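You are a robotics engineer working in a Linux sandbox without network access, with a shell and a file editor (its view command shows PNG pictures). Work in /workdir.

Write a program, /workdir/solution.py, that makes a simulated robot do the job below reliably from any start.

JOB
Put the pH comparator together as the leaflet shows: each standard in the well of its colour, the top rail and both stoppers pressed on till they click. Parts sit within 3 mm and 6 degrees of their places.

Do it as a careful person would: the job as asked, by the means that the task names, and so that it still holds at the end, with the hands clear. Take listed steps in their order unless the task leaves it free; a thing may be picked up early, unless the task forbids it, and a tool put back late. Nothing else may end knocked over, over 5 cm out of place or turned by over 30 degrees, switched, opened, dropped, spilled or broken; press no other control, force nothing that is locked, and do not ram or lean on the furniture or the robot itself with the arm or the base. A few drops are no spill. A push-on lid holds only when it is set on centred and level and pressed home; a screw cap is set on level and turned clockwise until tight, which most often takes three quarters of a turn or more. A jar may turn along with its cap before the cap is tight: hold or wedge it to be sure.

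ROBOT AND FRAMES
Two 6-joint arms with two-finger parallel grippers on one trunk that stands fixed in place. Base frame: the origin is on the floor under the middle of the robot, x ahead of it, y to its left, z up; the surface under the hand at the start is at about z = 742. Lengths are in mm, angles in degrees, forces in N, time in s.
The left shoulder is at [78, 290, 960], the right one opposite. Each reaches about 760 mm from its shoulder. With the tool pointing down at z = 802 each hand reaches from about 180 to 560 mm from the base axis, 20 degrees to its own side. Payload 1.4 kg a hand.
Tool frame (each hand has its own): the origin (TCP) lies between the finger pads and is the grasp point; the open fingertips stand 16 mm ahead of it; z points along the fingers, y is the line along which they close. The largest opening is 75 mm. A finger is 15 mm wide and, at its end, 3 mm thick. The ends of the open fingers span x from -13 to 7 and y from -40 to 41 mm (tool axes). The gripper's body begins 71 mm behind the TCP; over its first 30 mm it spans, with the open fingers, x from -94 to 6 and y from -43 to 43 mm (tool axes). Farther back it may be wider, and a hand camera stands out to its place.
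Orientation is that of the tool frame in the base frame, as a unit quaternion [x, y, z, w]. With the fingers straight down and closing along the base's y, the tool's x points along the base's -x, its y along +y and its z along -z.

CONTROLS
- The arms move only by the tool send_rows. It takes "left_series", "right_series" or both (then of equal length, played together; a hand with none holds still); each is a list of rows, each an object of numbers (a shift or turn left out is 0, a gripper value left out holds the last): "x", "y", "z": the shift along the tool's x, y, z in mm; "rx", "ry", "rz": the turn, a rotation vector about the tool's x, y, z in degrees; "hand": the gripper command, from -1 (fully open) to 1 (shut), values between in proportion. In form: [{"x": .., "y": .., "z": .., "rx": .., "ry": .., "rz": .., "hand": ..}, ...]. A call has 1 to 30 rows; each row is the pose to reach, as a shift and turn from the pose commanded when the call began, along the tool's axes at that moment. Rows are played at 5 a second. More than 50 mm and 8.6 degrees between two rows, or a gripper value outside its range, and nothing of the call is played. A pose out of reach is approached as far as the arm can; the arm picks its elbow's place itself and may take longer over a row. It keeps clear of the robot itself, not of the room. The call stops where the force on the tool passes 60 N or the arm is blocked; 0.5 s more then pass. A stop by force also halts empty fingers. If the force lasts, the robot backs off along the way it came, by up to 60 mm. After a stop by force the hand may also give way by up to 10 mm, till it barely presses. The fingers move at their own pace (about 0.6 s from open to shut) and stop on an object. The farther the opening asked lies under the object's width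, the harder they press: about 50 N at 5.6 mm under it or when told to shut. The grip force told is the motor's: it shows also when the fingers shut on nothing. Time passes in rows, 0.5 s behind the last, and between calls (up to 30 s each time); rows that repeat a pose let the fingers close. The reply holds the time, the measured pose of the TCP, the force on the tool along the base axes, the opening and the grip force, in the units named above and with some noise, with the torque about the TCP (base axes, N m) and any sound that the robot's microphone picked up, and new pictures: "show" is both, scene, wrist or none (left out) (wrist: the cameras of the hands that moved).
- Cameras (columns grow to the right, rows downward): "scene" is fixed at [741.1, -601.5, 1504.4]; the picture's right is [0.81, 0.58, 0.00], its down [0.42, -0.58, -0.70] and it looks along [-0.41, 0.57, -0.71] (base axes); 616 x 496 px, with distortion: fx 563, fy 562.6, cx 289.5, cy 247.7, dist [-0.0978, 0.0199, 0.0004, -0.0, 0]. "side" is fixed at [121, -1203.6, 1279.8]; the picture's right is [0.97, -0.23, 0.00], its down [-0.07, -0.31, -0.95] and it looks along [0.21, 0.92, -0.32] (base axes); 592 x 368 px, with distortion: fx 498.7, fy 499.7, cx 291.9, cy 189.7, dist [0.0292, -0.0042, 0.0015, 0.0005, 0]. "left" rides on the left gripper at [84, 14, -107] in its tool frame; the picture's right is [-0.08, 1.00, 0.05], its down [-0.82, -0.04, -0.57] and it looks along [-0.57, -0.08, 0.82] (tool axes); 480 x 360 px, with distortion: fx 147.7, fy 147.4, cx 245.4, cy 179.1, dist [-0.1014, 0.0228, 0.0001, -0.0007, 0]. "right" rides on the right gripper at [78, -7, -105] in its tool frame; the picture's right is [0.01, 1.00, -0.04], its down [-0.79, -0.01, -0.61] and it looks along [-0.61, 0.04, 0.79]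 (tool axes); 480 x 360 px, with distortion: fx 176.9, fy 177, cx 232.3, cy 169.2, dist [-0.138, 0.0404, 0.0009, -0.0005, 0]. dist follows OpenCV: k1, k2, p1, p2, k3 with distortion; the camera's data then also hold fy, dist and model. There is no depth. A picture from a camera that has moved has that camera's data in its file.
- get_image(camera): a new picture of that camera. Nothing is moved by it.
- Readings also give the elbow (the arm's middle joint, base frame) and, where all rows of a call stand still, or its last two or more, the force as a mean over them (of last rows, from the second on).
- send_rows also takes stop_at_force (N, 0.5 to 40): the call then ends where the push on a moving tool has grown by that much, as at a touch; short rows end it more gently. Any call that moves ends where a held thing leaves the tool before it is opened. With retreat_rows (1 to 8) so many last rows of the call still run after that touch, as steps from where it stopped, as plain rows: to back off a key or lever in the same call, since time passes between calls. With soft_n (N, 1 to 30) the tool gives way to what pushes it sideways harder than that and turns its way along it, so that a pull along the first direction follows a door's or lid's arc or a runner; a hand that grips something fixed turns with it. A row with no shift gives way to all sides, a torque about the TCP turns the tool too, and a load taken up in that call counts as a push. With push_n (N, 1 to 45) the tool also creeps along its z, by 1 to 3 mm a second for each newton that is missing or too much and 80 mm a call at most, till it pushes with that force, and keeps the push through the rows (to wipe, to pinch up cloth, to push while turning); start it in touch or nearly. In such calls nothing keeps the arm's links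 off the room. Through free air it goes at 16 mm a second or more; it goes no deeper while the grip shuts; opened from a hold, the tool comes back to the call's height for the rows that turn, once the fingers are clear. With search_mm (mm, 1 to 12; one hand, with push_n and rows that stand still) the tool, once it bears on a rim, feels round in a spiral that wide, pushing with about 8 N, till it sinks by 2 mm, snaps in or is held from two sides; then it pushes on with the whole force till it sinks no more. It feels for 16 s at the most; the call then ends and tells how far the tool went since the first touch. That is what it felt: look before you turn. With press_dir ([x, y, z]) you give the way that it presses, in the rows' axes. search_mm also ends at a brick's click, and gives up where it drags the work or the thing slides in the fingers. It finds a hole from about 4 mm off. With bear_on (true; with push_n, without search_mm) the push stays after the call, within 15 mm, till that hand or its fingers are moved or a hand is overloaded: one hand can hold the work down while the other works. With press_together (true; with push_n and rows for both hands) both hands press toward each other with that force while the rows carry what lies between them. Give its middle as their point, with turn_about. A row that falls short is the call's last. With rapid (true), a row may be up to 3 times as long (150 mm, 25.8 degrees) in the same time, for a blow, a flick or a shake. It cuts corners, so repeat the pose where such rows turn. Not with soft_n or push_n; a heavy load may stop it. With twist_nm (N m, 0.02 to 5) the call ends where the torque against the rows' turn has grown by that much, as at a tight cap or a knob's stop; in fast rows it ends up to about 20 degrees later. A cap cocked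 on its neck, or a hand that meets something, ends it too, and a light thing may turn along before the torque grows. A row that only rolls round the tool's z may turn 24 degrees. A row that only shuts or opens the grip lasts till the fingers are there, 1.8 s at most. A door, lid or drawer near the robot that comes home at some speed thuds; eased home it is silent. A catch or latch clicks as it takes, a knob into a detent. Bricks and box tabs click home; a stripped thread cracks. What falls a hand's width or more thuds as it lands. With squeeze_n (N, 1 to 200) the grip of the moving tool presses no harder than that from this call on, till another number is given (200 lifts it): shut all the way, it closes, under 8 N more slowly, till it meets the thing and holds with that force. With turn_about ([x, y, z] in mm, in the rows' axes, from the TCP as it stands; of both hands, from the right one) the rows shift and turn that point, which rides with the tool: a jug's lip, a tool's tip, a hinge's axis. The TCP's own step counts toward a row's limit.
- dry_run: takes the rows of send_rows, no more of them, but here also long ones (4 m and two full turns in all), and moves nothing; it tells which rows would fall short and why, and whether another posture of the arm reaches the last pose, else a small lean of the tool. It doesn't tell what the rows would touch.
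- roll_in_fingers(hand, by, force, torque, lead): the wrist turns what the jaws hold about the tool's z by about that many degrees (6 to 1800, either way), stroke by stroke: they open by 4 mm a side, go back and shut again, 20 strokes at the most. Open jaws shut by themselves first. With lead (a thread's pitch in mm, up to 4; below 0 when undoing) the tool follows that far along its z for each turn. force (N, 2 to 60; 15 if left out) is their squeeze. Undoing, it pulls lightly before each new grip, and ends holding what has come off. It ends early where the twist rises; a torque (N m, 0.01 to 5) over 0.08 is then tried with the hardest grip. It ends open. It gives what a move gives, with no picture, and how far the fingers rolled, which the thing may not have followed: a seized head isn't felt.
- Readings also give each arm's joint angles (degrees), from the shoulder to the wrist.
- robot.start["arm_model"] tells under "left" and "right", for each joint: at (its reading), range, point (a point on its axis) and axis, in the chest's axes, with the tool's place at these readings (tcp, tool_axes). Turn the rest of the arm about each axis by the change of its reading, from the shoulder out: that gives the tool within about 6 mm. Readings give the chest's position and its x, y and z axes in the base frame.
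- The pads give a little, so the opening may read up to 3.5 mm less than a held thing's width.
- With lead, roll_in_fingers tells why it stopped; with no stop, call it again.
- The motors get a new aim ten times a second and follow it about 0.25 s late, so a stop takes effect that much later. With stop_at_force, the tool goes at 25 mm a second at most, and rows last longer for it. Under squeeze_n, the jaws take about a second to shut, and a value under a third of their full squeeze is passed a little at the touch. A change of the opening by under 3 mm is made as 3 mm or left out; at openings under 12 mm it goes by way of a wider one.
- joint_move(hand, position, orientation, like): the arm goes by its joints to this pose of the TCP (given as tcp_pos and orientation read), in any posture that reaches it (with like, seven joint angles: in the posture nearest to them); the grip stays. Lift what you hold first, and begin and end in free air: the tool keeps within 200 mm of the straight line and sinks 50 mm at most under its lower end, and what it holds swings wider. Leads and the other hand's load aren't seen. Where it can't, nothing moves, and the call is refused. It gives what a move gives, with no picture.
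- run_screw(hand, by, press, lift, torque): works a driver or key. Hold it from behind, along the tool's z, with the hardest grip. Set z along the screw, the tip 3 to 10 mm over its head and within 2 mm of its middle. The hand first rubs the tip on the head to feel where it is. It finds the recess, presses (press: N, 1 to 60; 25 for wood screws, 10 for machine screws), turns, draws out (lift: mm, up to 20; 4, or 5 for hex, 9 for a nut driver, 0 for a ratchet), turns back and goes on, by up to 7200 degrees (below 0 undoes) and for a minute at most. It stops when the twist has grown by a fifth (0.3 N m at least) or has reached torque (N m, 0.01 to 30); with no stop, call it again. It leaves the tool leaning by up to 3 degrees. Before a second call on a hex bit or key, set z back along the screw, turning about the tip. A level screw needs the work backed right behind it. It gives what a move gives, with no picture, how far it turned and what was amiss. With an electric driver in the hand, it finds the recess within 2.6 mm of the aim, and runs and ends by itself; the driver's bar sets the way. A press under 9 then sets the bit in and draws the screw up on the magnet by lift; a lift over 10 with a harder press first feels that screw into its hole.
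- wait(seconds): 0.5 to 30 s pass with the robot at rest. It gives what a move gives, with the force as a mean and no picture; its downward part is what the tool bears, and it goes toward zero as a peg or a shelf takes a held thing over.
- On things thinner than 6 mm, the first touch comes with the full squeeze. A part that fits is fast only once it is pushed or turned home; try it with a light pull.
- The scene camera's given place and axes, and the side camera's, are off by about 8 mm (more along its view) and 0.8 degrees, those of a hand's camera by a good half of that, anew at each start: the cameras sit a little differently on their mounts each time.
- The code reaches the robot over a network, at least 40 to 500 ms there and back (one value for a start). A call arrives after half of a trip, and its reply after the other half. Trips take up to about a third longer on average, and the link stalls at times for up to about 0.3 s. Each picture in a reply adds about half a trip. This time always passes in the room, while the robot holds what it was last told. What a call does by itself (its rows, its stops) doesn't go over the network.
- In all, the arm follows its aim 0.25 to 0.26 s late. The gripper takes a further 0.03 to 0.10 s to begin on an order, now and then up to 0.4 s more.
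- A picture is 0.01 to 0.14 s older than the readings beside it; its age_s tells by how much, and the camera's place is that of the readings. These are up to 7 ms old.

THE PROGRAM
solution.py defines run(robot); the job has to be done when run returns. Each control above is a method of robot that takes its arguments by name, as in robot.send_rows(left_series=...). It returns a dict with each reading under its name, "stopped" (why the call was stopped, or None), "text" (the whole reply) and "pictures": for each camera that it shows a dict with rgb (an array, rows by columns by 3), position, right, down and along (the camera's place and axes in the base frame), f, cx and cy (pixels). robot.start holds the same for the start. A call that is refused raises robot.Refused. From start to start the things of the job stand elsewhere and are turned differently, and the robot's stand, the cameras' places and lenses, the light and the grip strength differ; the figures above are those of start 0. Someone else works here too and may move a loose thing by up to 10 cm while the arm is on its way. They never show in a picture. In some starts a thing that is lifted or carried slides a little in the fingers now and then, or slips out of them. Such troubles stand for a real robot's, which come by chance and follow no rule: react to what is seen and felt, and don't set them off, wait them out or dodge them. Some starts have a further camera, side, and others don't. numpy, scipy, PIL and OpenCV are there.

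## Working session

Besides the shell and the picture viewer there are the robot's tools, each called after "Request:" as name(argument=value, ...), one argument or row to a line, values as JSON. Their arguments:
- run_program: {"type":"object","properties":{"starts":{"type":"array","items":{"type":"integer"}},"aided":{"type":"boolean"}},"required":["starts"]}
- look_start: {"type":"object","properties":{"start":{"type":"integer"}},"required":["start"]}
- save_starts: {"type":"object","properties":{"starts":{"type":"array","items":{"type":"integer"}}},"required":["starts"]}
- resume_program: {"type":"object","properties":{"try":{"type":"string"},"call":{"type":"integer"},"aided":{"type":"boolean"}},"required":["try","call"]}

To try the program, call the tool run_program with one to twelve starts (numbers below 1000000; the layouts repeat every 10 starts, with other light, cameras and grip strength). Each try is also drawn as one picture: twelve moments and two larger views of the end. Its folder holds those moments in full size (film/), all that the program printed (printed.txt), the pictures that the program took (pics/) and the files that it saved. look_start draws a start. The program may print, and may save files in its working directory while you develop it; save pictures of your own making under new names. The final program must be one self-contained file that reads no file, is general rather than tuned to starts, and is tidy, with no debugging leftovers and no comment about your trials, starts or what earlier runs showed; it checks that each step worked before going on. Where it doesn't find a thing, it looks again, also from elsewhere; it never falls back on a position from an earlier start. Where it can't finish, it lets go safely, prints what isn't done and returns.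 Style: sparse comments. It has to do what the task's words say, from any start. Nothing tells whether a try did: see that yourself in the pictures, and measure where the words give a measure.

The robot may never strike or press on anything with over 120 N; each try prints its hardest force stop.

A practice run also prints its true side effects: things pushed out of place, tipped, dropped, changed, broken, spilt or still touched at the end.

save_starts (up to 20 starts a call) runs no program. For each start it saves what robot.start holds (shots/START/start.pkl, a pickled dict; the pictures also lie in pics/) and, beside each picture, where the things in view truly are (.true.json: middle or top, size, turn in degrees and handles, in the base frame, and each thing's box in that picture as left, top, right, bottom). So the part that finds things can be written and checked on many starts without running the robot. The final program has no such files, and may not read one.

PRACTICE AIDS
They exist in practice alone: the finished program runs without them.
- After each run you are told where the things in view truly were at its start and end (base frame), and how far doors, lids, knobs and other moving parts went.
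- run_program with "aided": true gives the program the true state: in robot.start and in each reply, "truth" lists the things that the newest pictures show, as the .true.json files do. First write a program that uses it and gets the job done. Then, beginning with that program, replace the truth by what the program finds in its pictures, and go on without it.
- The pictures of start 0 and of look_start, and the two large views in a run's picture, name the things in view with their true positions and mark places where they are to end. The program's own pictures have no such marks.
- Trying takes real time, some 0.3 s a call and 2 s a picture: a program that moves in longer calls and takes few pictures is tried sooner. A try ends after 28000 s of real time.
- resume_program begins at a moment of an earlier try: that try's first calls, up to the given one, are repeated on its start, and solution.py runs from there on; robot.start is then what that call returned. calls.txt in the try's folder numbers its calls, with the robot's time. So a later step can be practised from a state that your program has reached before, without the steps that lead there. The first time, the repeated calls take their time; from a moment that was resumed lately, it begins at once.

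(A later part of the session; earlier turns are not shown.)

```bash
cd /workdir && wc -l src/*.py && cat src/x_exp.py src/x_full.py src/z_dev.py && cat src/a_geom.py src/b_kit.py
```

```text
  196 src/a_geom.py
   41 src/b_kit.py
  199 src/c_vis.py
  130 src/c_wfind.py
  363 src/d_arm.py
  190 src/e_plan.py
  386 src/f_job.py
   21 src/x_exp.py
    8 src/x_full.py
   49 src/z_dev.py
 1583 total

def main(robot):
    job = Job(robot); DEV['job'] = job
    job.prepare()
    P = {p.name: p for p in job.parts}
    for name, where, tip in (("blue standard", None, 0), ("green standard", (-60, 170), 0), ("orange standard", (-30, 40), 0), ("outer cell", None, 0), ("middle cell", (-100, -150), 25),
                             ("outer stopper", (-100, -280), 0), ("middle stopper", (-90, -20), 30), ("indicator bottle", (40, -200), 20)):
        part = P[name]
        c, spot, arm, T, gap = route(job.arms, part, part.seat, job.others(part))
        try:
            job.pick(arm, part, T, gap)
            arm.rise()
            if where: arm.travel(shifted(arm.tool, np.r_[where - part.T[:2, 3], 0]))
            if tip: arm.move(arm.tool @ pose(R=about(1, -tip)))
            arm.held = None
            arm.fingers(60)
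            part.T = None
        except Setback as e:
            print(e); arm.held = None; arm.fingers(60)
    DEV['notes'] = len(DEV['log'])
    job.scan([(x, y, 20) for k, y in enumerate(range(-420, 400, 125)) for x in (30, -90, -200)[::(-1) ** k]])

def main(robot):
    job = Job(robot); DEV['job'] = job
    job.prepare()
    for part in job.parts:
        job.fit(part)
    job.use(None)
    DEV['summary'] = 'DONE'

DEV = {}


def run(robot):
    import pickle, traceback, time
    np.set_printoptions(suppress=True, precision=2, linewidth=220, legacy='1.25')
    log = [("start", {}, robot.start)]

    class Spy:
        start, Refused = robot.start, robot.Refused

        def __getattr__(self, name):
            def call(**k):
                o = getattr(robot, name)(**k)
                log.append((name, k, o))
                ex = [l for l in o['text'].split('\n') if l and not l.startswith(('left', 'right', 'chest', 'clock', 'stops so far', 'stopped'))]
                if name != 'get_image' and (ex or o['stopped']): print('<<', len(log) - 1, name, (o['stopped'] or '')[:75], *ex, '>>')
                return o
            return call
    DEV['log'] = log
    views, moves = [], []
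    look, send = Arm.look, Arm.send

    def spy_look(self, *a, **k):
        v = look(self, *a, **k)
        v.index = len(log) - 1
        views.append(dict(i=len(log) - 1, side=self.side, T=v.T, tool=v.tool, q=self.q, lag=self.lag, x=self.x, gap=self.gap, support=v.support, kit=self.kit, model=self.tool, bracket=self.bracket,
                          held=self.held and self.held.name, grip=self.grip, block=a[0].T, parts={p.name: p.T for p in a[1]}))
        return v

    def spy_send(self, commands, *a, **k):
        q0 = self.q
        o = send(self, commands, *a, **k)
        moves.append(dict(i=len(log) - 1, side=self.side, q0=q0, cmd=np.array(commands), q=self.q, loads=self.linkage.loads(self.q), synced=self.synced, tool=self.tool, force=self.force))
        return o
    Arm.look, Arm.send = spy_look, spy_send
    t0 = time.process_time()
    import contextlib
    with open('out.txt', 'w') as fh:
        try:
            with contextlib.redirect_stdout(fh):
                main(Spy())
        except BaseException:
            fh.write(traceback.format_exc())
            print(traceback.format_exc()[-130:])
    print(DEV.get('summary', ''), end=' ')
    print('cpu', round(time.process_time() - t0), 'pics', len(views))
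    pickle.dump(dict(log=log, views=views, moves=moves, notes=DEV.get('notes')), open("log.pkl", "wb"))
"""Assemble the pH comparator with two soft arms guided by their hand cameras.

All planning is done in the kit's frame: the origin lies on the board under the green well, x points
from the wells to the screen's slot, y toward the red well, z up. The wells are 30 units apart, so a
unit is about a millimetre; each arm measures the true scale along with its own errors.
"""
import itertools

import cv2
import numpy as np
from numpy.linalg import inv, norm
from scipy.linalg import block_diag
from scipy.optimize import linear_sum_assignment
from scipy.spatial.transform import Rotation

DOWN = np.diag([-1.0, 1.0, -1.0])
UP = np.array([0.0, 0.0, 1.0])


class Trouble(Exception):
    """The job can't go on."""


class Setback(Trouble):
    """A step did not work out, but may do so when tried anew."""


# ---------------------------------------------------------------- geometry

def pose(p=(0, 0, 0), R=np.eye(3)):
    p, R = np.asarray(p, float), np.asarray(R, float)
    T = np.zeros(np.broadcast_shapes(p.shape[:-1], R.shape[:-2]) + (4, 4))
    T[..., :3, :3], T[..., :3, 3], T[..., 3, 3] = R, p, 1
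    return T


def apply(T, X):
    return np.asarray(X, float) @ np.swapaxes(T[..., :3, :3], -1, -2) + (T[:3, 3] if T.ndim == 2 else T[..., None, :3, 3])


def turn(vector):
    return cv2.Rodrigues(np.radians(np.asarray(vector, float)))[0]


def about(axis, angle):
    a = np.radians(angle)
    R = np.zeros(np.shape(a) + (3, 3))
    i, j = (axis + 1) % 3, (axis + 2) % 3
    R[..., axis, axis] = 1
    R[..., i, i] = R[..., j, j] = np.cos(a)
    R[..., j, i] = np.sin(a)
    R[..., i, j] = -R[..., j, i]
    return R


def aim(yaw, pitch=0.0, roll=0.0):
    """Tool orientation with the fingers down, swung by pitch toward the heading yaw."""
    return about(2, yaw) @ about(1, -np.asarray(pitch)) @ about(0, roll) @ DOWN


def nudged(T, v):
    return pose(T[:3, 3] + v[:3], turn(v[3:]) @ T[:3, :3])


def shifted(T, d):
    return pose(T[..., :3, 3] + d, T[..., :3, :3])


def offset(A, B):
    """The shift and turn that take pose B to pose A."""
    return np.r_[A[:3, 3] - B[:3, 3], Rotation.from_matrix(A[:3, :3] @ B[:3, :3].T).as_rotvec(degrees=True)]


def heading(v):
    return np.degrees(np.arctan2(v[..., 1], v[..., 0]))


def tilt(T):
    return np.degrees(np.arccos(np.clip(T[..., 2, 2], -1, 1)))


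def wrap(a, period=360):
    return (a + period / 2) % period - period / 2


def grid(*axes):
    return np.array(list(itertools.product(*axes)), float).T


def jacobian(f, x, h=1e-3):
    r = f(x)
    return r, np.array([(f(x + h * e) - r) / h for e in np.eye(len(x))]).T


def circle(centre, r, n):
    """Edge samples: each row holds a point and the edge's direction there."""
    a = (np.arange(n) + 0.5) * 2 * np.pi / n
    return np.c_[centre + r * np.c_[np.cos(a), np.sin(a), 0 * a], -np.sin(a), np.cos(a), 0 * a]


def line(a, b, spacing):
    a, d = np.array(a, float), np.subtract(b, a)
    n = max(1, int(round(norm(d) / spacing)))
    return np.c_[a + (np.arange(n)[:, None] + 0.5) / n * d, np.tile(d / norm(d), (n, 1))]


def rectangle(x0, x1, y0, y1, z, spacing):
    c = [(x0, y0, z), (x1, y0, z), (x1, y1, z), (x0, y1, z)]
    return np.concatenate([line(c[i - 1], c[i], spacing) for i in range(4)])


class Box:
    def __init__(self, x0, x1, y0, y1, z0, z1):
        self.lo, self.hi = np.array([x0, y0, z0], float), np.array([x1, y1, z1], float)

    def distance(self, X):
        d = np.maximum(self.lo - X, X - self.hi)
        return norm(np.maximum(d, 0), axis=-1) + np.minimum(d.max(-1), 0)

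    def hides(self, eye, X, grow):
        d = eye - X + 1e-9
        a, b = (self.lo - grow - X) / d, (self.hi + grow - X) / d
        return np.maximum(np.minimum(a, b).max(-1), 0) < np.minimum(np.maximum(a, b).min(-1), 1)

    def edges(self, eye, spacing):
        (x0, y0, z0), (x1, y1, z1) = self.lo, self.hi
        return np.concatenate([rectangle(x0, x1, y0, y1, z, spacing) for z in (z0, z1)]
                              + [line((x, y, z0), (x, y, z1), spacing) for x in (x0, x1) for y in (y0, y1)])


class Cylinder:
    def __init__(self, r, z0, z1, y=0.0):
        self.r, self.z0, self.z1, self.c = r, z0, z1, np.array([0.0, y])
        self.lo, self.hi = np.array([-r, y - r, z0]), np.array([r, y + r, z1])

    def distance(self, X):
        a = norm(X[..., :2] - self.c, axis=-1) - self.r
        b = np.maximum(self.z0 - X[..., 2], X[..., 2] - self.z1)
        return np.hypot(np.maximum(a, 0), np.maximum(b, 0)) + np.minimum(np.maximum(a, b), 0)

    def hides(self, eye, X, grow):
        d = eye - X + 1e-9
        a, b = (self.z0 - grow - X[..., 2]) / d[..., 2], (self.z1 + grow - X[..., 2]) / d[..., 2]
        lo, hi = np.maximum(np.minimum(a, b), 0), np.minimum(np.maximum(a, b), 1)
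        e, d = X[..., :2] - self.c, d[..., :2]
        t = np.clip(-(e * d).sum(-1) / (d * d).sum(-1), lo, hi)
        return (lo < hi) & (norm(e + t[..., None] * d, axis=-1) < self.r + grow)

    def edges(self, eye, spacing):
        out = [circle((*self.c, z), self.r, max(8, int(6.3 * self.r / spacing))) for z in (self.z0, self.z1)]
        d = eye[:2] - self.c
        for side in (-1, 1):
            a = np.arctan2(d[1], d[0]) + side * np.arccos(min(1, self.r / (norm(d) + 1e-9)))
            e = self.c + self.r * np.array([np.cos(a), np.sin(a)])
            out.append(line((*e, self.z0), (*e, self.z1), spacing))
        return np.concatenate(out)


class Thing:
    """A rigid body of boxes and cylinders; T is its pose, or None while it is not found."""

    def __init__(self, name, solids, marks=(), spacing=2.5, T=None):
        self.name, self.kind = name, name.split()[-1]
        self.solids, self.marks, self.spacing, self.T = solids, list(marks), spacing, T
        self.radius, self.length, self.height = np.max([s.hi for s in solids], axis=0)
        self.round = self.radius == self.length
        self.feet = np.outer((-1, 1), (0, self.length - self.radius, 0))
        self.corners = grid((-self.radius, self.radius), (-self.length, self.length), (0, self.height)).T

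    @property
    def middle(self):
        return apply(self.T, UP * self.height / 2)

    def half_width(self, direction):
        """Half of what it measures between pads that close along a direction of its own frame."""
        return self.radius if abs(direction[2]) < 0.5 else (self.height - self.solids[0].lo[2]) / 2

    def at(self, T):
        return Thing(self.name, self.solids, self.marks, self.spacing, T)

    def distance(self, X):
        X = apply(inv(self.T), X)
        return np.min([s.distance(X) for s in self.solids], axis=0)

    def hides(self, eye, X, grow):
        back = inv(self.T)
        eye, X = apply(back, eye), apply(back, X)
        return np.any([s.hides(eye, X, grow) for s in self.solids], axis=0)

    def edges(self, eye):
        """The edge samples, in the body's own frame, that it doesn't hide from eye."""
        eye = apply(inv(self.T), eye)
        E = np.concatenate([s.edges(eye, self.spacing) for s in self.solids] + self.marks)
        return E[~np.any([s.hides(eye, E[:, :3], -0.25) for s in self.solids], axis=0)]


# ---------------------------------------------------------------- the kit

HUES = {"purple": 279, "blue": 227, "teal": 180, "green": 117, "yellow": 49, "orange": 20, "red": 358}
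RINGS = np.array([(0, 30 * i, 26.0) for i in range(-3, 4)])
TABLE_Z = -7.7
BOARD = Box(-194.1, 113.1, -354.3, 354.3, TABLE_Z, 0)
# The racks, cell holder, rail rests and screen clips that are part of the board.
RACKS = Thing(
    "work board",
    [Box(-171.1, 25.1, 284.8, 313.2, 0, 14.4), Box(-171.1, -30.8, 224.1, 252.5, 0, 14.4),
     Box(-98.7, -0.3, -217.7, -184.5, 0, 12.7)]
    + [Box(-156.9, -119.9, y - 5.6, y + 5.6, 0, 11.4) for y in (98.2, -60.9)]
    + [Box(-165.5, -148.1, y - 7.2, y + 7.2, 0, 16) for y in (-179.7, -310.4)],
    [circle((56.1 * k - 157.2, y, 14.4), 7.4, 10) for y, n in ((299, 4), (238.3, 3)) for k in range(n)]
    + [circle((x, -201.1, 12.7), 9.7, 12) for x in (-82.3, -16.8)] + [rectangle(-194.1, 113.1, -354.3, 354.3, 0, 14)],
    spacing=7, T=pose())
BLOCK = Thing(
    "comparator block",
    [Box(-58.8, -17.6, -126.1, 126.1, 0, 20), Box(-17.6, 27.1, -126.1, 126.1, 0, 25.5),
     Cylinder(8.1, 25.5, 66.4, -116.1), Cylinder(8.1, 25.5, 66.4, 116.1)],
    [circle(c, r, n) for c in RINGS for r, n in ((7.0, 12), (11.1, 16))]
    + [circle((-40.3, y, 20), r, 16) for y, r in ((-67.4, 13.4), (14.9, 9.6), (74.8, 9.6))]
    + [circle((0, y, 66.4), 4.1, 8) for y in (-116.1, 116.1)]
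    + [rectangle(13.2, 17.7, -101.9, 101.9, 25.5, 10), line((-10.6, -105, 26), (-10.6, 105, 26), 10)],
    spacing=7, T=pose())
OVER_Z, SAFE_Z = 74, 95
SHAPES = {
    "screen": ([Box(-1.85, 1.85, -100.5, 100.5, 0, 56.1)], [], 5),
    "standard": ([Cylinder(6.85, 1, 44.5), Cylinder(6.95, 44.5, 57.2)], [], 2.5),
    "rail": ([Box(-9.15, 9.15, -125, 125, 8.7, 20.2), Cylinder(3.7, 0, 8.7, -116.1), Cylinder(3.7, 0, 8.7, 116.1)], [], 4),
    "cell": ([Cylinder(9.2, 0, 48.3)], [], 2.5),
    "stopper": ([Cylinder(7.3, 0, 7.2), Cylinder(10.15, 7.2, 18.5)], [], 2.5),
    "bottle": ([Cylinder(12.8, 0, 36.6), Cylinder(7.25, 41.8, 54.1)], [], 2.5),
}

# The finger's outline, station by station: z, x from, x to, thickness (tool frame, mm).
FINGER = np.array([[16, -2, 6, 2.5], [5, -10, 6, 4.5], [-6, -18, 6, 7], [-35, -39, 7, 16],
                   [-53, -55, 7, 23], [-60, -90, 7, 24], [-71, -90, 7, 24]])
TIP = np.array([2.0, 0, 16])
```

```bash
cd /workdir && cat src/f_job.py | head -520
```

```text
# ---------------------------------------------------------------- the job

# The parts in the leaflet's order: name, where its foot ends, and the height of the opening it enters.
STEPS = ([("opal screen", (15.45, 0, 7.5), 25.5)]
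         + [(name + " standard", (0, ring[1], 7.5), 26) for name, ring in zip(HUES, RINGS)]
         + [("top rail", (0, 0, 57.5), 66.4)]
         + [(name + " cell", (-40.3, y, 7.5), 20) for name, y in (("middle", 14.9), ("outer", 74.8))]
         + [(name + " stopper", (-40.3, y, 49), 55.8) for name, y in (("middle", 14.9), ("outer", 74.8))]
         + [("indicator bottle", (-40.3, -67.4, 7.5), 20)])


# Where to aim, try by try, when a part doesn't go in: along the way that the hand leans, and across it.
AIMS = [(-0.9, 0), (-1.8, 0.3), (-0.8, -0.9), (-0.8, 0.9), (0.3, 0), (-3, 0), (-1.3, -1.8), (-1.3, 1.8), (1.7, 0), (-0.9, 0), (-4.3, 0)]


class Job:
    def __init__(self, robot):
        self.robot = robot
        self.arms = [Arm(robot, side) for side in ("left", "right")]
        self.parts = [Thing(name, *SHAPES[name.split()[-1]]) for name, _, _ in STEPS]
        self.block = BLOCK.at(pose())
        self.block.spread = np.diag([0.3, 0.3, 0.1]) ** 2
        for part, (_, foot, mouth) in zip(self.parts, STEPS):
            leans = pose(R=about(1, -np.arange(0, 1 if part.round else 28, 3)))
            part.seat = Spot(self.block, pose(foot), mouth - foot[2], leans[:, None] @ turns(part))
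        self.active, self.seated = None, []

    def others(self, part=None):
        return [RACKS, self.block] + [p for p in self.parts if p is not part and p.T is not None]

    def look(self, arm):
        if self.block.distance(arm.tool[:3, 3]) < 70 and len(arm.sightings) > 8:
            self.block.spread = np.diag([2, 2, 0.7]) ** 2
        view = arm.look(self.block, self.others()[2:])
        for part in self.seated:
            part.T = part.seat.T
        return view

    def use(self, arm):
        if self.active is not arm:
            if self.active:
                self.active.rise()
                self.active.park()
            self.active = arm
            if arm:
                arm.park()

    def view_from(self, choices):
        """A picture from the cheapest of the (cost, arm, tool pose) choices that can be reached."""
        for _, arm, T in sorted(choices, key=lambda choice: choice[0])[:20:5]:
            try:
                self.use(arm)
                arm.travel(arm.above(T, SAFE_Z), None if arm.held else 75)
                return self.look(arm)
            except Setback as setback:
                print(setback)
        raise Trouble("no hand gets to where it can look")

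    # -- finding things

    def find_block(self):
        for camera in ("scene", "side"):
            view = View(self.robot.get_image(camera=camera)["pictures"][camera])
            rings = find_rings(view, (520, 0, 772), 480, range(-40, 41, 2))
            if rings:
                X = view.on_plane(np.array(list(rings.values())), 772)
                step, middle = np.polyfit(np.array(list(rings)) - 3, X, 1)
                return pose(middle - 26 * UP, about(2, heading(step) - 90))

    def calibrate(self, arm):
        """Look at the block from postures as unlike each other as can be."""
        self.use(arm)
        T, eye, _ = arm.viewpoints(RINGS[3] - [15, 0, 0], (170, 200, 240, 280), (-25, 0, 25), (-25, 0, 25))
        far = norm(eye - RINGS[3], axis=1)
        keep = (far < max(330, far.min() + 90)) & (T[:, 2, 3] > SAFE_Z + 40)
        T, far = T[keep], far[keep]
        q = arm.joints_for(T) * [2, 1, 0.7, 1, 1.5, 0.7]
        novelty = -far - 4 * abs(q[:, 5])
        taken, views = [], []
        while len(arm.sightings) < 8:
            if len(taken) == 16:
                raise Trouble(f"the {arm.side} hand's camera can't make out the block")
            taken.append(novelty.argmax())
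            try:
                arm.move(T[taken[-1]])
                views.append(self.look(arm))
            except Setback:
                arm.sync()
            novelty = np.min([norm(q - q[k], axis=1) for k in taken], axis=0) - 0.15 * far - 999 * (arm.room(T) < 4)
        return [view for view in views if view.support]

    def scan(self, targets, height=235):
        """Pictures of the targets, each from the arm that gets nearest over it."""
        shots = {arm: [] for arm in sorted(self.arms, key=lambda arm: arm is not self.active)}
        for target in np.array(targets, float):
            choices = []
            for arm in shots:
                T, eye, angles = arm.viewpoints(target, (height,))
                cost = norm(eye[:, :2] - target[:2], axis=1) + abs(angles[:, 0]) + 4 * abs(angles[:, 2] - 10)
                choices += [(c + 60 * (arm is not self.active), arm, t) for c, t in zip(cost, T)]
            if choices:
                shots[min(choices, key=lambda choice: choice[0])[1]].append(choices)
        return [self.view_from(choices) for each in shots.values() for choices in each]

    def recognise(self, views, lo, hi, fallen):
        """Give poses to the parts that have none, from the views of the region between two corners."""
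        xs, ys = np.arange(max(lo[0], -290), min(hi[0], 170)), np.arange(lo[1], hi[1])
        for kind in ("rail", "screen", "bottle", "standard", "stopper", "cell"):
            wanted = [p for p in self.parts if p.kind == kind and p.T is None]
            for _, T, near in candidates(wanted[0], views, self.others(), xs, ys, fallen) if wanted else ():
                if wanted and is_free(wanted[0].at(T), self.others()) and looks_right(wanted[0].at(T), near, self.others()):
                    part = wanted.pop(0)
                    part.hue, part.T = colour(near, part.at(T), 0.65 * part.height, self.others())[0], T
        sort_standards([p for p in self.parts if p.kind == "standard" and p not in self.seated])

    def survey(self, views, fallen):
        targets = [(x, y, 20) for k, y in enumerate(range(-420, 400, 125)) for x in (30, -90, -200)[::(-1) ** k]]
        self.recognise(views + self.scan(targets), (-290, -560), (170, 480), fallen)

    def prepare(self):
        for arm in self.arms:
            arm.park()
        kit = self.find_block()
        views = []
        for arm in self.arms:
            arm.kit = kit
            views += self.calibrate(arm)
        self.survey(views, fallen=False)
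        for part in self.parts:
            if part.T is None:
                self.search(part)

    def search(self, part):
        """Find a part anew, first near its last place and then everywhere."""
        views = []
        if part.T is not None:
            (x, y, _), part.T = part.middle, None
            views = self.scan([(np.clip(x + dx, -210, 90), y + dy, 20) for dx, dy in ((0, 0), (70, 80), (70, -80), (-70, -80), (-70, 80))])
            self.recognise(views, (x - 230, y - 260), (x + 230, y + 260), fallen=True)
        if part.T is None:
            self.survey(views, fallen=True)
        if part.T is None:
            raise Trouble(f"the {part.name} is nowhere to be seen")
        print('found', part.middle.round(), round(tilt(part.T)), round(heading(part.T[:3, 1]) - 90))  # DBG

    def face_block(self, eye):
        """A picture of the block from about that point of its frame; failing that, from higher up."""
        for rise in (0, 70, 140):
            choices = []
            for arm in [arm for arm in self.arms if arm.held] or self.arms:
                T, eyes, angles = arm.viewpoints(apply(self.block.T, (0, eye[1] / 2, 45)), range(150, 301, 25), sides=(-15, 0, 15))
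                cost = norm(eyes - apply(self.block.T, eye) - rise * UP, axis=1) + abs(angles[:, 2] - 10)
                choices += [(c + 40 * (arm is not self.active), arm, t) for c, t in zip(cost, T)]
            view = self.view_from(choices)
            if view.support:
                return view
        raise Trouble("the block can't be made out")

    # -- carrying

    def confirm(self, part, view):
        """Update a loose part's pose from a close view. False if it doesn't show there."""
        doubt = (3, 3, 0, 0, 0, 3) if part.round else (3, 0.2, 0.3, 0, 0, 1)
        guesses = [((x, y, 0, 0, 0, 0), doubt, 0.05 * bool(x or y)) for x in (-6, 0, 6) for y in (0, -6, 6)[:1 + 2 * part.round]]
        T, support = refit(part, [view], self.others(part), pose(part.middle, about(2, heading(part.T[:3, 1]) - 90)), guesses)
        print('check', offset(T, part.T)[[0, 1, 5]].round(1), round(support, 2), round(view.support, 2), end=' ')  # DBG
        moved = norm(apply(T, part.feet) - apply(part.T, part.feet), axis=1).max()
        part.T = T
        return support > 0.22 + 0.015 * moved and (part.round or moved < 4)

    def pick(self, arm, part, T, gap):
        self.use(arm)
        arm.grip = inv(T) @ part.T
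        over = arm.above(shifted(T, 35 * UP), OVER_Z)
        arm.travel(over, gap)
        arm.settle(over, [TIP], 2)
        view = self.look(arm)
        if not self.confirm(part, view):
            raise Setback("it isn't where it was")
        T = nudged(part.T @ inv(arm.grip), -view.error)
        arm.move(shifted(T, 20 * UP), pace=15)
        if not arm.settle(T, [TIP], 1.3, 7):
            raise Setback("the fingers don't get down round it")
        arm.fingers(0)
        if not arm.clasps(part):
            arm.fingers(gap)
            raise Setback("it wasn't between the fingers")
        # The pads centre and align the part; what the hand is off along them stays.
        off = offset(inv(nudged(arm.tool, view.error)) @ part.T @ inv(arm.grip), pose())
        print('gap', arm.gap, 'off', off[:3].round(1))  # DBG
        arm.held, arm.grip = part, nudged(pose(), off * [1, 0, 1, 0, 1, 0]) @ arm.grip
        arm.shift(30 * UP, 8)

    def in_hand(self, arm):
        """A picture that tells where the block is and how the part sits between the fingers."""
        part, view = arm.held, self.look(arm)
        guesses = [((0, y, 0, 0, 0, 0), (0.5, 1, 0.5, 0.7, 0.5, 0.5), 0.02 * abs(y)) for y in (0, -1.5, 1.5)]
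        guesses += [((*way * slide, 0, 0, 0), (1, 1, 1, 0.7, 0.5, 0.5), 0.08)
                    for way in (UP, -view.tool[2, :3]) for slide in (2.5, 5) if part.round]
        T, support = refit(part.at(view.tool @ arm.grip), [view], self.others(part), view.tool, guesses)
        view.grip = inv(view.tool) @ T
        print('\n  in hand', offset(view.grip @ inv(arm.grip), pose()).round(1), round(support, 2), round(view.support, 2), end=' ')  # DBG
        return view

    def line_up(self, arm, spot):
        """Bring the held part over a spot, following the block if that was moved. Returns the entry to use."""
        for _ in range(3):
            (cost,), (entry,) = landings(arm, arm.held, spot, inv(arm.grip)[None], self.others(arm.held))
            if cost == np.inf:
                break
            print('  lean', round(tilt(entry)), end=' ')  # DBG
            planned, T = spot.T, spot.T @ entry @ inv(arm.grip)
            arm.travel(shifted(T, spot.over * UP))
            arm.settle(shifted(T, spot.over * UP), apply(arm.grip, arm.held.feet), 2)
            view = self.look(arm)
            if spot.base is RACKS or view.support and norm(offset(spot.T, planned)) < 8:
                arm.move(shifted(T, (spot.depth + 14) * UP), pace=10)
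                return entry
            self.face_block((-100, 0, 220))
        raise Setback("it can't be lined up with its place")

    def put(self, arm, spot):
        """Set the held part into a spot and let go."""
        part, entry, jolts = arm.held, self.line_up(arm, spot), 0
        leaning = spot.depth and not part.round and tilt(entry) > 1

        def miss():
            return apply(inv(spot.T) @ nudged(arm.tool, view.error) @ view.grip, part.feet) - apply(entry, part.feet)

        def lower(height, enough):
            start, drop = arm.tool, miss()[:, 2].mean() - height
            for more in (0, 2, 4):
                if arm.snapped or more and (miss()[:, 2].max() < enough or arm.force[2] > 3):
                    break
                arm.move(shifted(start, -(drop + more) * UP), pace=3)
            print('then', miss()[:2 - part.round].ravel().round(1), round(spot.depth), arm.force, end=' ')  # DBG
            return miss()[:, 2].max() < enough + 1.5 * leaning

        for along, across in AIMS:
            view = self.in_hand(arm)
            if abs(miss()[:, :2]).max() > 15 or not (view.support or spot.base is RACKS):
                raise Setback("its place is no longer under it")
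            T = spot.T @ pose((spot.depth + 3) * UP) @ entry @ inv(view.grip)
            T = shifted(T, (along + 0.6 * (not part.round)) * np.cross(T[:3, 1], UP) + across * T[:3, 1] * [1, 1, 0])
            arm.settle(nudged(T, -view.error), apply(view.grip, part.feet), 0.8 if spot.depth else 2, 7)
            print('at', miss()[:2 - part.round].ravel().round(1), end=' ')  # DBG
            if not spot.depth:
                done = lower(-1.5, 0.5) or miss()[:, 2].min() < 7
            elif leaning:
                done = lower(spot.depth - 2, spot.depth - 0.7) and abs(miss()[:, :2]).max() < 1.4
            else:
                done = lower(spot.depth - 5.5, spot.depth - 2.5) and (lower(-3, 2) or miss()[:, 2].mean() < max(spot.depth / 2, 5.5))
            if done or arm.snapped:
                break
            # A touch well over the opening shows that the part has slid in the fingers.
            early = miss()[:, 2].mean() - spot.depth
            if early > 2:
                jolts, arm.grip = jolts + 1, shifted(arm.grip, -min(early, 6) * view.tool[2, :3])
            arm.shift(14 * UP, 8)
            if jolts > part.round:
                raise Setback("it has slid in the fingers")
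        else:
            raise Setback("it won't go in")
        print('\n  released, block', offset(self.block.T, pose())[[0, 1, 5]].round(1))  # DBG
        arm.held, part.T = None, spot.T @ spot.rest
        arm.fingers(arm.gap + 7 + leaning * tilt(entry) / 6)
        if leaning and not arm.snapped:
            arm.shift(spot.T[:3, 0] * (3 - entry[0, 2] * (part.height - 8)), 2)
        elif abs(arm.tool[2, 1]) > 0.25:
            arm.shift(-18 * arm.tool[:3, 2], 3)
        arm.rise()

    def carry(self, part):
        """Take a part to its seat or a stage nearer; one that won't go in is set aside to be taken anew."""
        cost, target, arm, T, gap = route(self.arms, part, part.seat, self.others(part))
        if cost == np.inf:
            return self.shove(part)
        print(part.name, arm.side, round(180 - tilt(T)), round(cost), 'relay' * (target is not part.seat), end=' ')  # DBG
        self.pick(arm, part, T, gap)
        for spot in [target, *standing_spots(part, self.block, self.others(part)), *lying_spots(part, self.others(part)), target, target]:
            try:
                self.put(arm, spot)
                return self.search(part) if spot.base is RACKS else None
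            except Setback as setback:
                print('!!', setback)  # DBG
                if not arm.held:
                    raise
        raise Trouble(f"the {part.name} can't be set down")

    # -- pressing and pushing

    def poke(self, point, things, shifts=()):
        """Bring shut fingertips to a point given in the block's frame."""
        planned = self.block.T
        arm, T = best_poke(self.arms, apply(planned, point), things, shifts)
        self.use(arm)
        arm.travel(shifted(T, 22 * UP), 0)
        view = self.look(arm)
        if not view.support or norm(offset(self.block.T, planned)) > 8:
            raise Setback("the block isn't where it was")
        arm.settle(nudged(self.block.T @ inv(planned) @ T, -view.error), [TIP], 1.2, 9)
        return arm

    def press(self, part, y, lift, force):
        """Press on a part that sits lift over its seat."""
        arm = self.poke(apply(part.seat.local, (0, y, part.height + lift + 4)), self.others())
        arm.shunned.append(arm.q)
        arm.shift(-6 * UP, 3)
        arm.press(TIP, force)
        arm.rise()

    def push_end(self, part, end, length):
        """Push a bar along its length from one end."""
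        way = -end * (length + 5) * part.T[:3, 1] * [1, 1, 0]
        passed = [thing.at(shifted(thing.T, -k * way)) for thing in self.others(part) for k in (0, 0.33, 0.67, 1)]
        arm = self.poke(apply(inv(self.block.T) @ part.T, (0, end * (part.length + 9), part.height - 6)), [part, *passed], [way])
        arm.shift(way, 1.5 + length / 20)
        arm.shift(-10 * way / norm(way), 4)
        arm.rise()

    def shove(self, part):
        """Slide a bar out from beside whatever keeps the fingers off it."""
        things = self.others(part)
        for length, end in itertools.product(() if part.round else (30, 45, 60, 75), (-1, 1)):
            moved = part.at(part.T @ pose((0, -end * length, 0)))
            ahead = apply(moved.T, np.outer(range(-length, 12, 4), (0, -end, 0)) + (0, -end * part.length, 8))
            if all(t.distance(ahead).min() > part.radius - 2 for t in things) and route(self.arms, moved, part.seat, things)[0] < 60:
                self.push_end(part, end, length + 8)
                return self.search(part)
        raise Setback("no hand can take it from there")

    def seat_fit(self, part, views):
        """The pose in which a part is seen in its seat or just over it, or None."""
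        levels = np.linspace(0, part.seat.depth, int(part.seat.depth / 4) + 2)
        doubt = (0.2, 0.2, 1, 0, 0, 0) if part.round else (0.2, 2, 1, 0.5, 0, 0)
        guesses = [((0, 0, (a + b) / 2, np.degrees((b - a) / 2 / part.length), 0, 0), doubt, 0.03 * bool(a or b))
                   for a, b in (zip(levels, levels) if part.round else itertools.product(levels, levels))]
        T, support = refit(part.at(part.seat.T), views, self.others(part), part.seat.T, guesses)
        print('  lifts', apply(inv(part.seat.T) @ T, part.feet)[:, 2].round(1), round(support, 2), round(views[-1].support, 2))  # DBG
        return T if support > 0.2 else None

    def secure(self, part):
        """See that a part sits right in its seat, help it down if not, and press it till it clicks if it is meant to."""
        for k in range(7):
            y = part.seat.local[1, 3]
            T = self.seat_fit(part, [self.look(self.active)]) if part.round and not k else None
            if T is None or T[2, 3] > part.seat.T[2, 3] + 2.5:
                T = self.seat_fit(part, [self.face_block(eye) for eye in ((-110, y - 50, 230), (-110, y + 50, 180))])
            if T is None:
                raise Setback("it isn't in its place")
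            part.T, lifts = T, apply(inv(part.seat.T) @ T, part.feet)[:, 2]
            end, fast = np.sign(lifts[1] - lifts[0]), any(arm.snapped for arm in self.arms)
            if fast if part.kind in ("rail", "stopper") else lifts.max() < 3:
                return self.seated.append(part)
            try:
                if part.kind == "screen" and lifts.max() > part.seat.depth - 4 > lifts.min():
                    self.push_end(part, end, 3 + k)
                elif lifts.max() < 4.5 and part.kind in ("rail", "stopper"):
                    self.press(part, (0, 0.6, -0.6)[k % 3] * part.feet[1, 1], lifts.max(), 48)
                elif k < 2:
                    self.press(part, 0.5 * end * part.feet[1, 1], lifts.max(), 8)
                else:
                    return
            except Setback as setback:
                print(f"{part.name}: {setback}")

    def fit(self, part):
        for arm in self.arms:
            arm.snapped, arm.shunned = False, []
        lost = False
        for _ in range(10):
            if lost:
                self.search(part)
            lost = False
            for step in self.carry, self.secure:
                try:
                    if step == self.carry or norm((part.T - part.seat.T)[:2, 3]) < 8:
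                        step(part)
                except Setback as setback:
                    print(f"{part.name}: {setback}")
                    self.active.shunned.append(self.active.q)
                    lost = True
            if part in self.seated:
                return
        raise Trouble(f"the {part.name} couldn't be put in")
```

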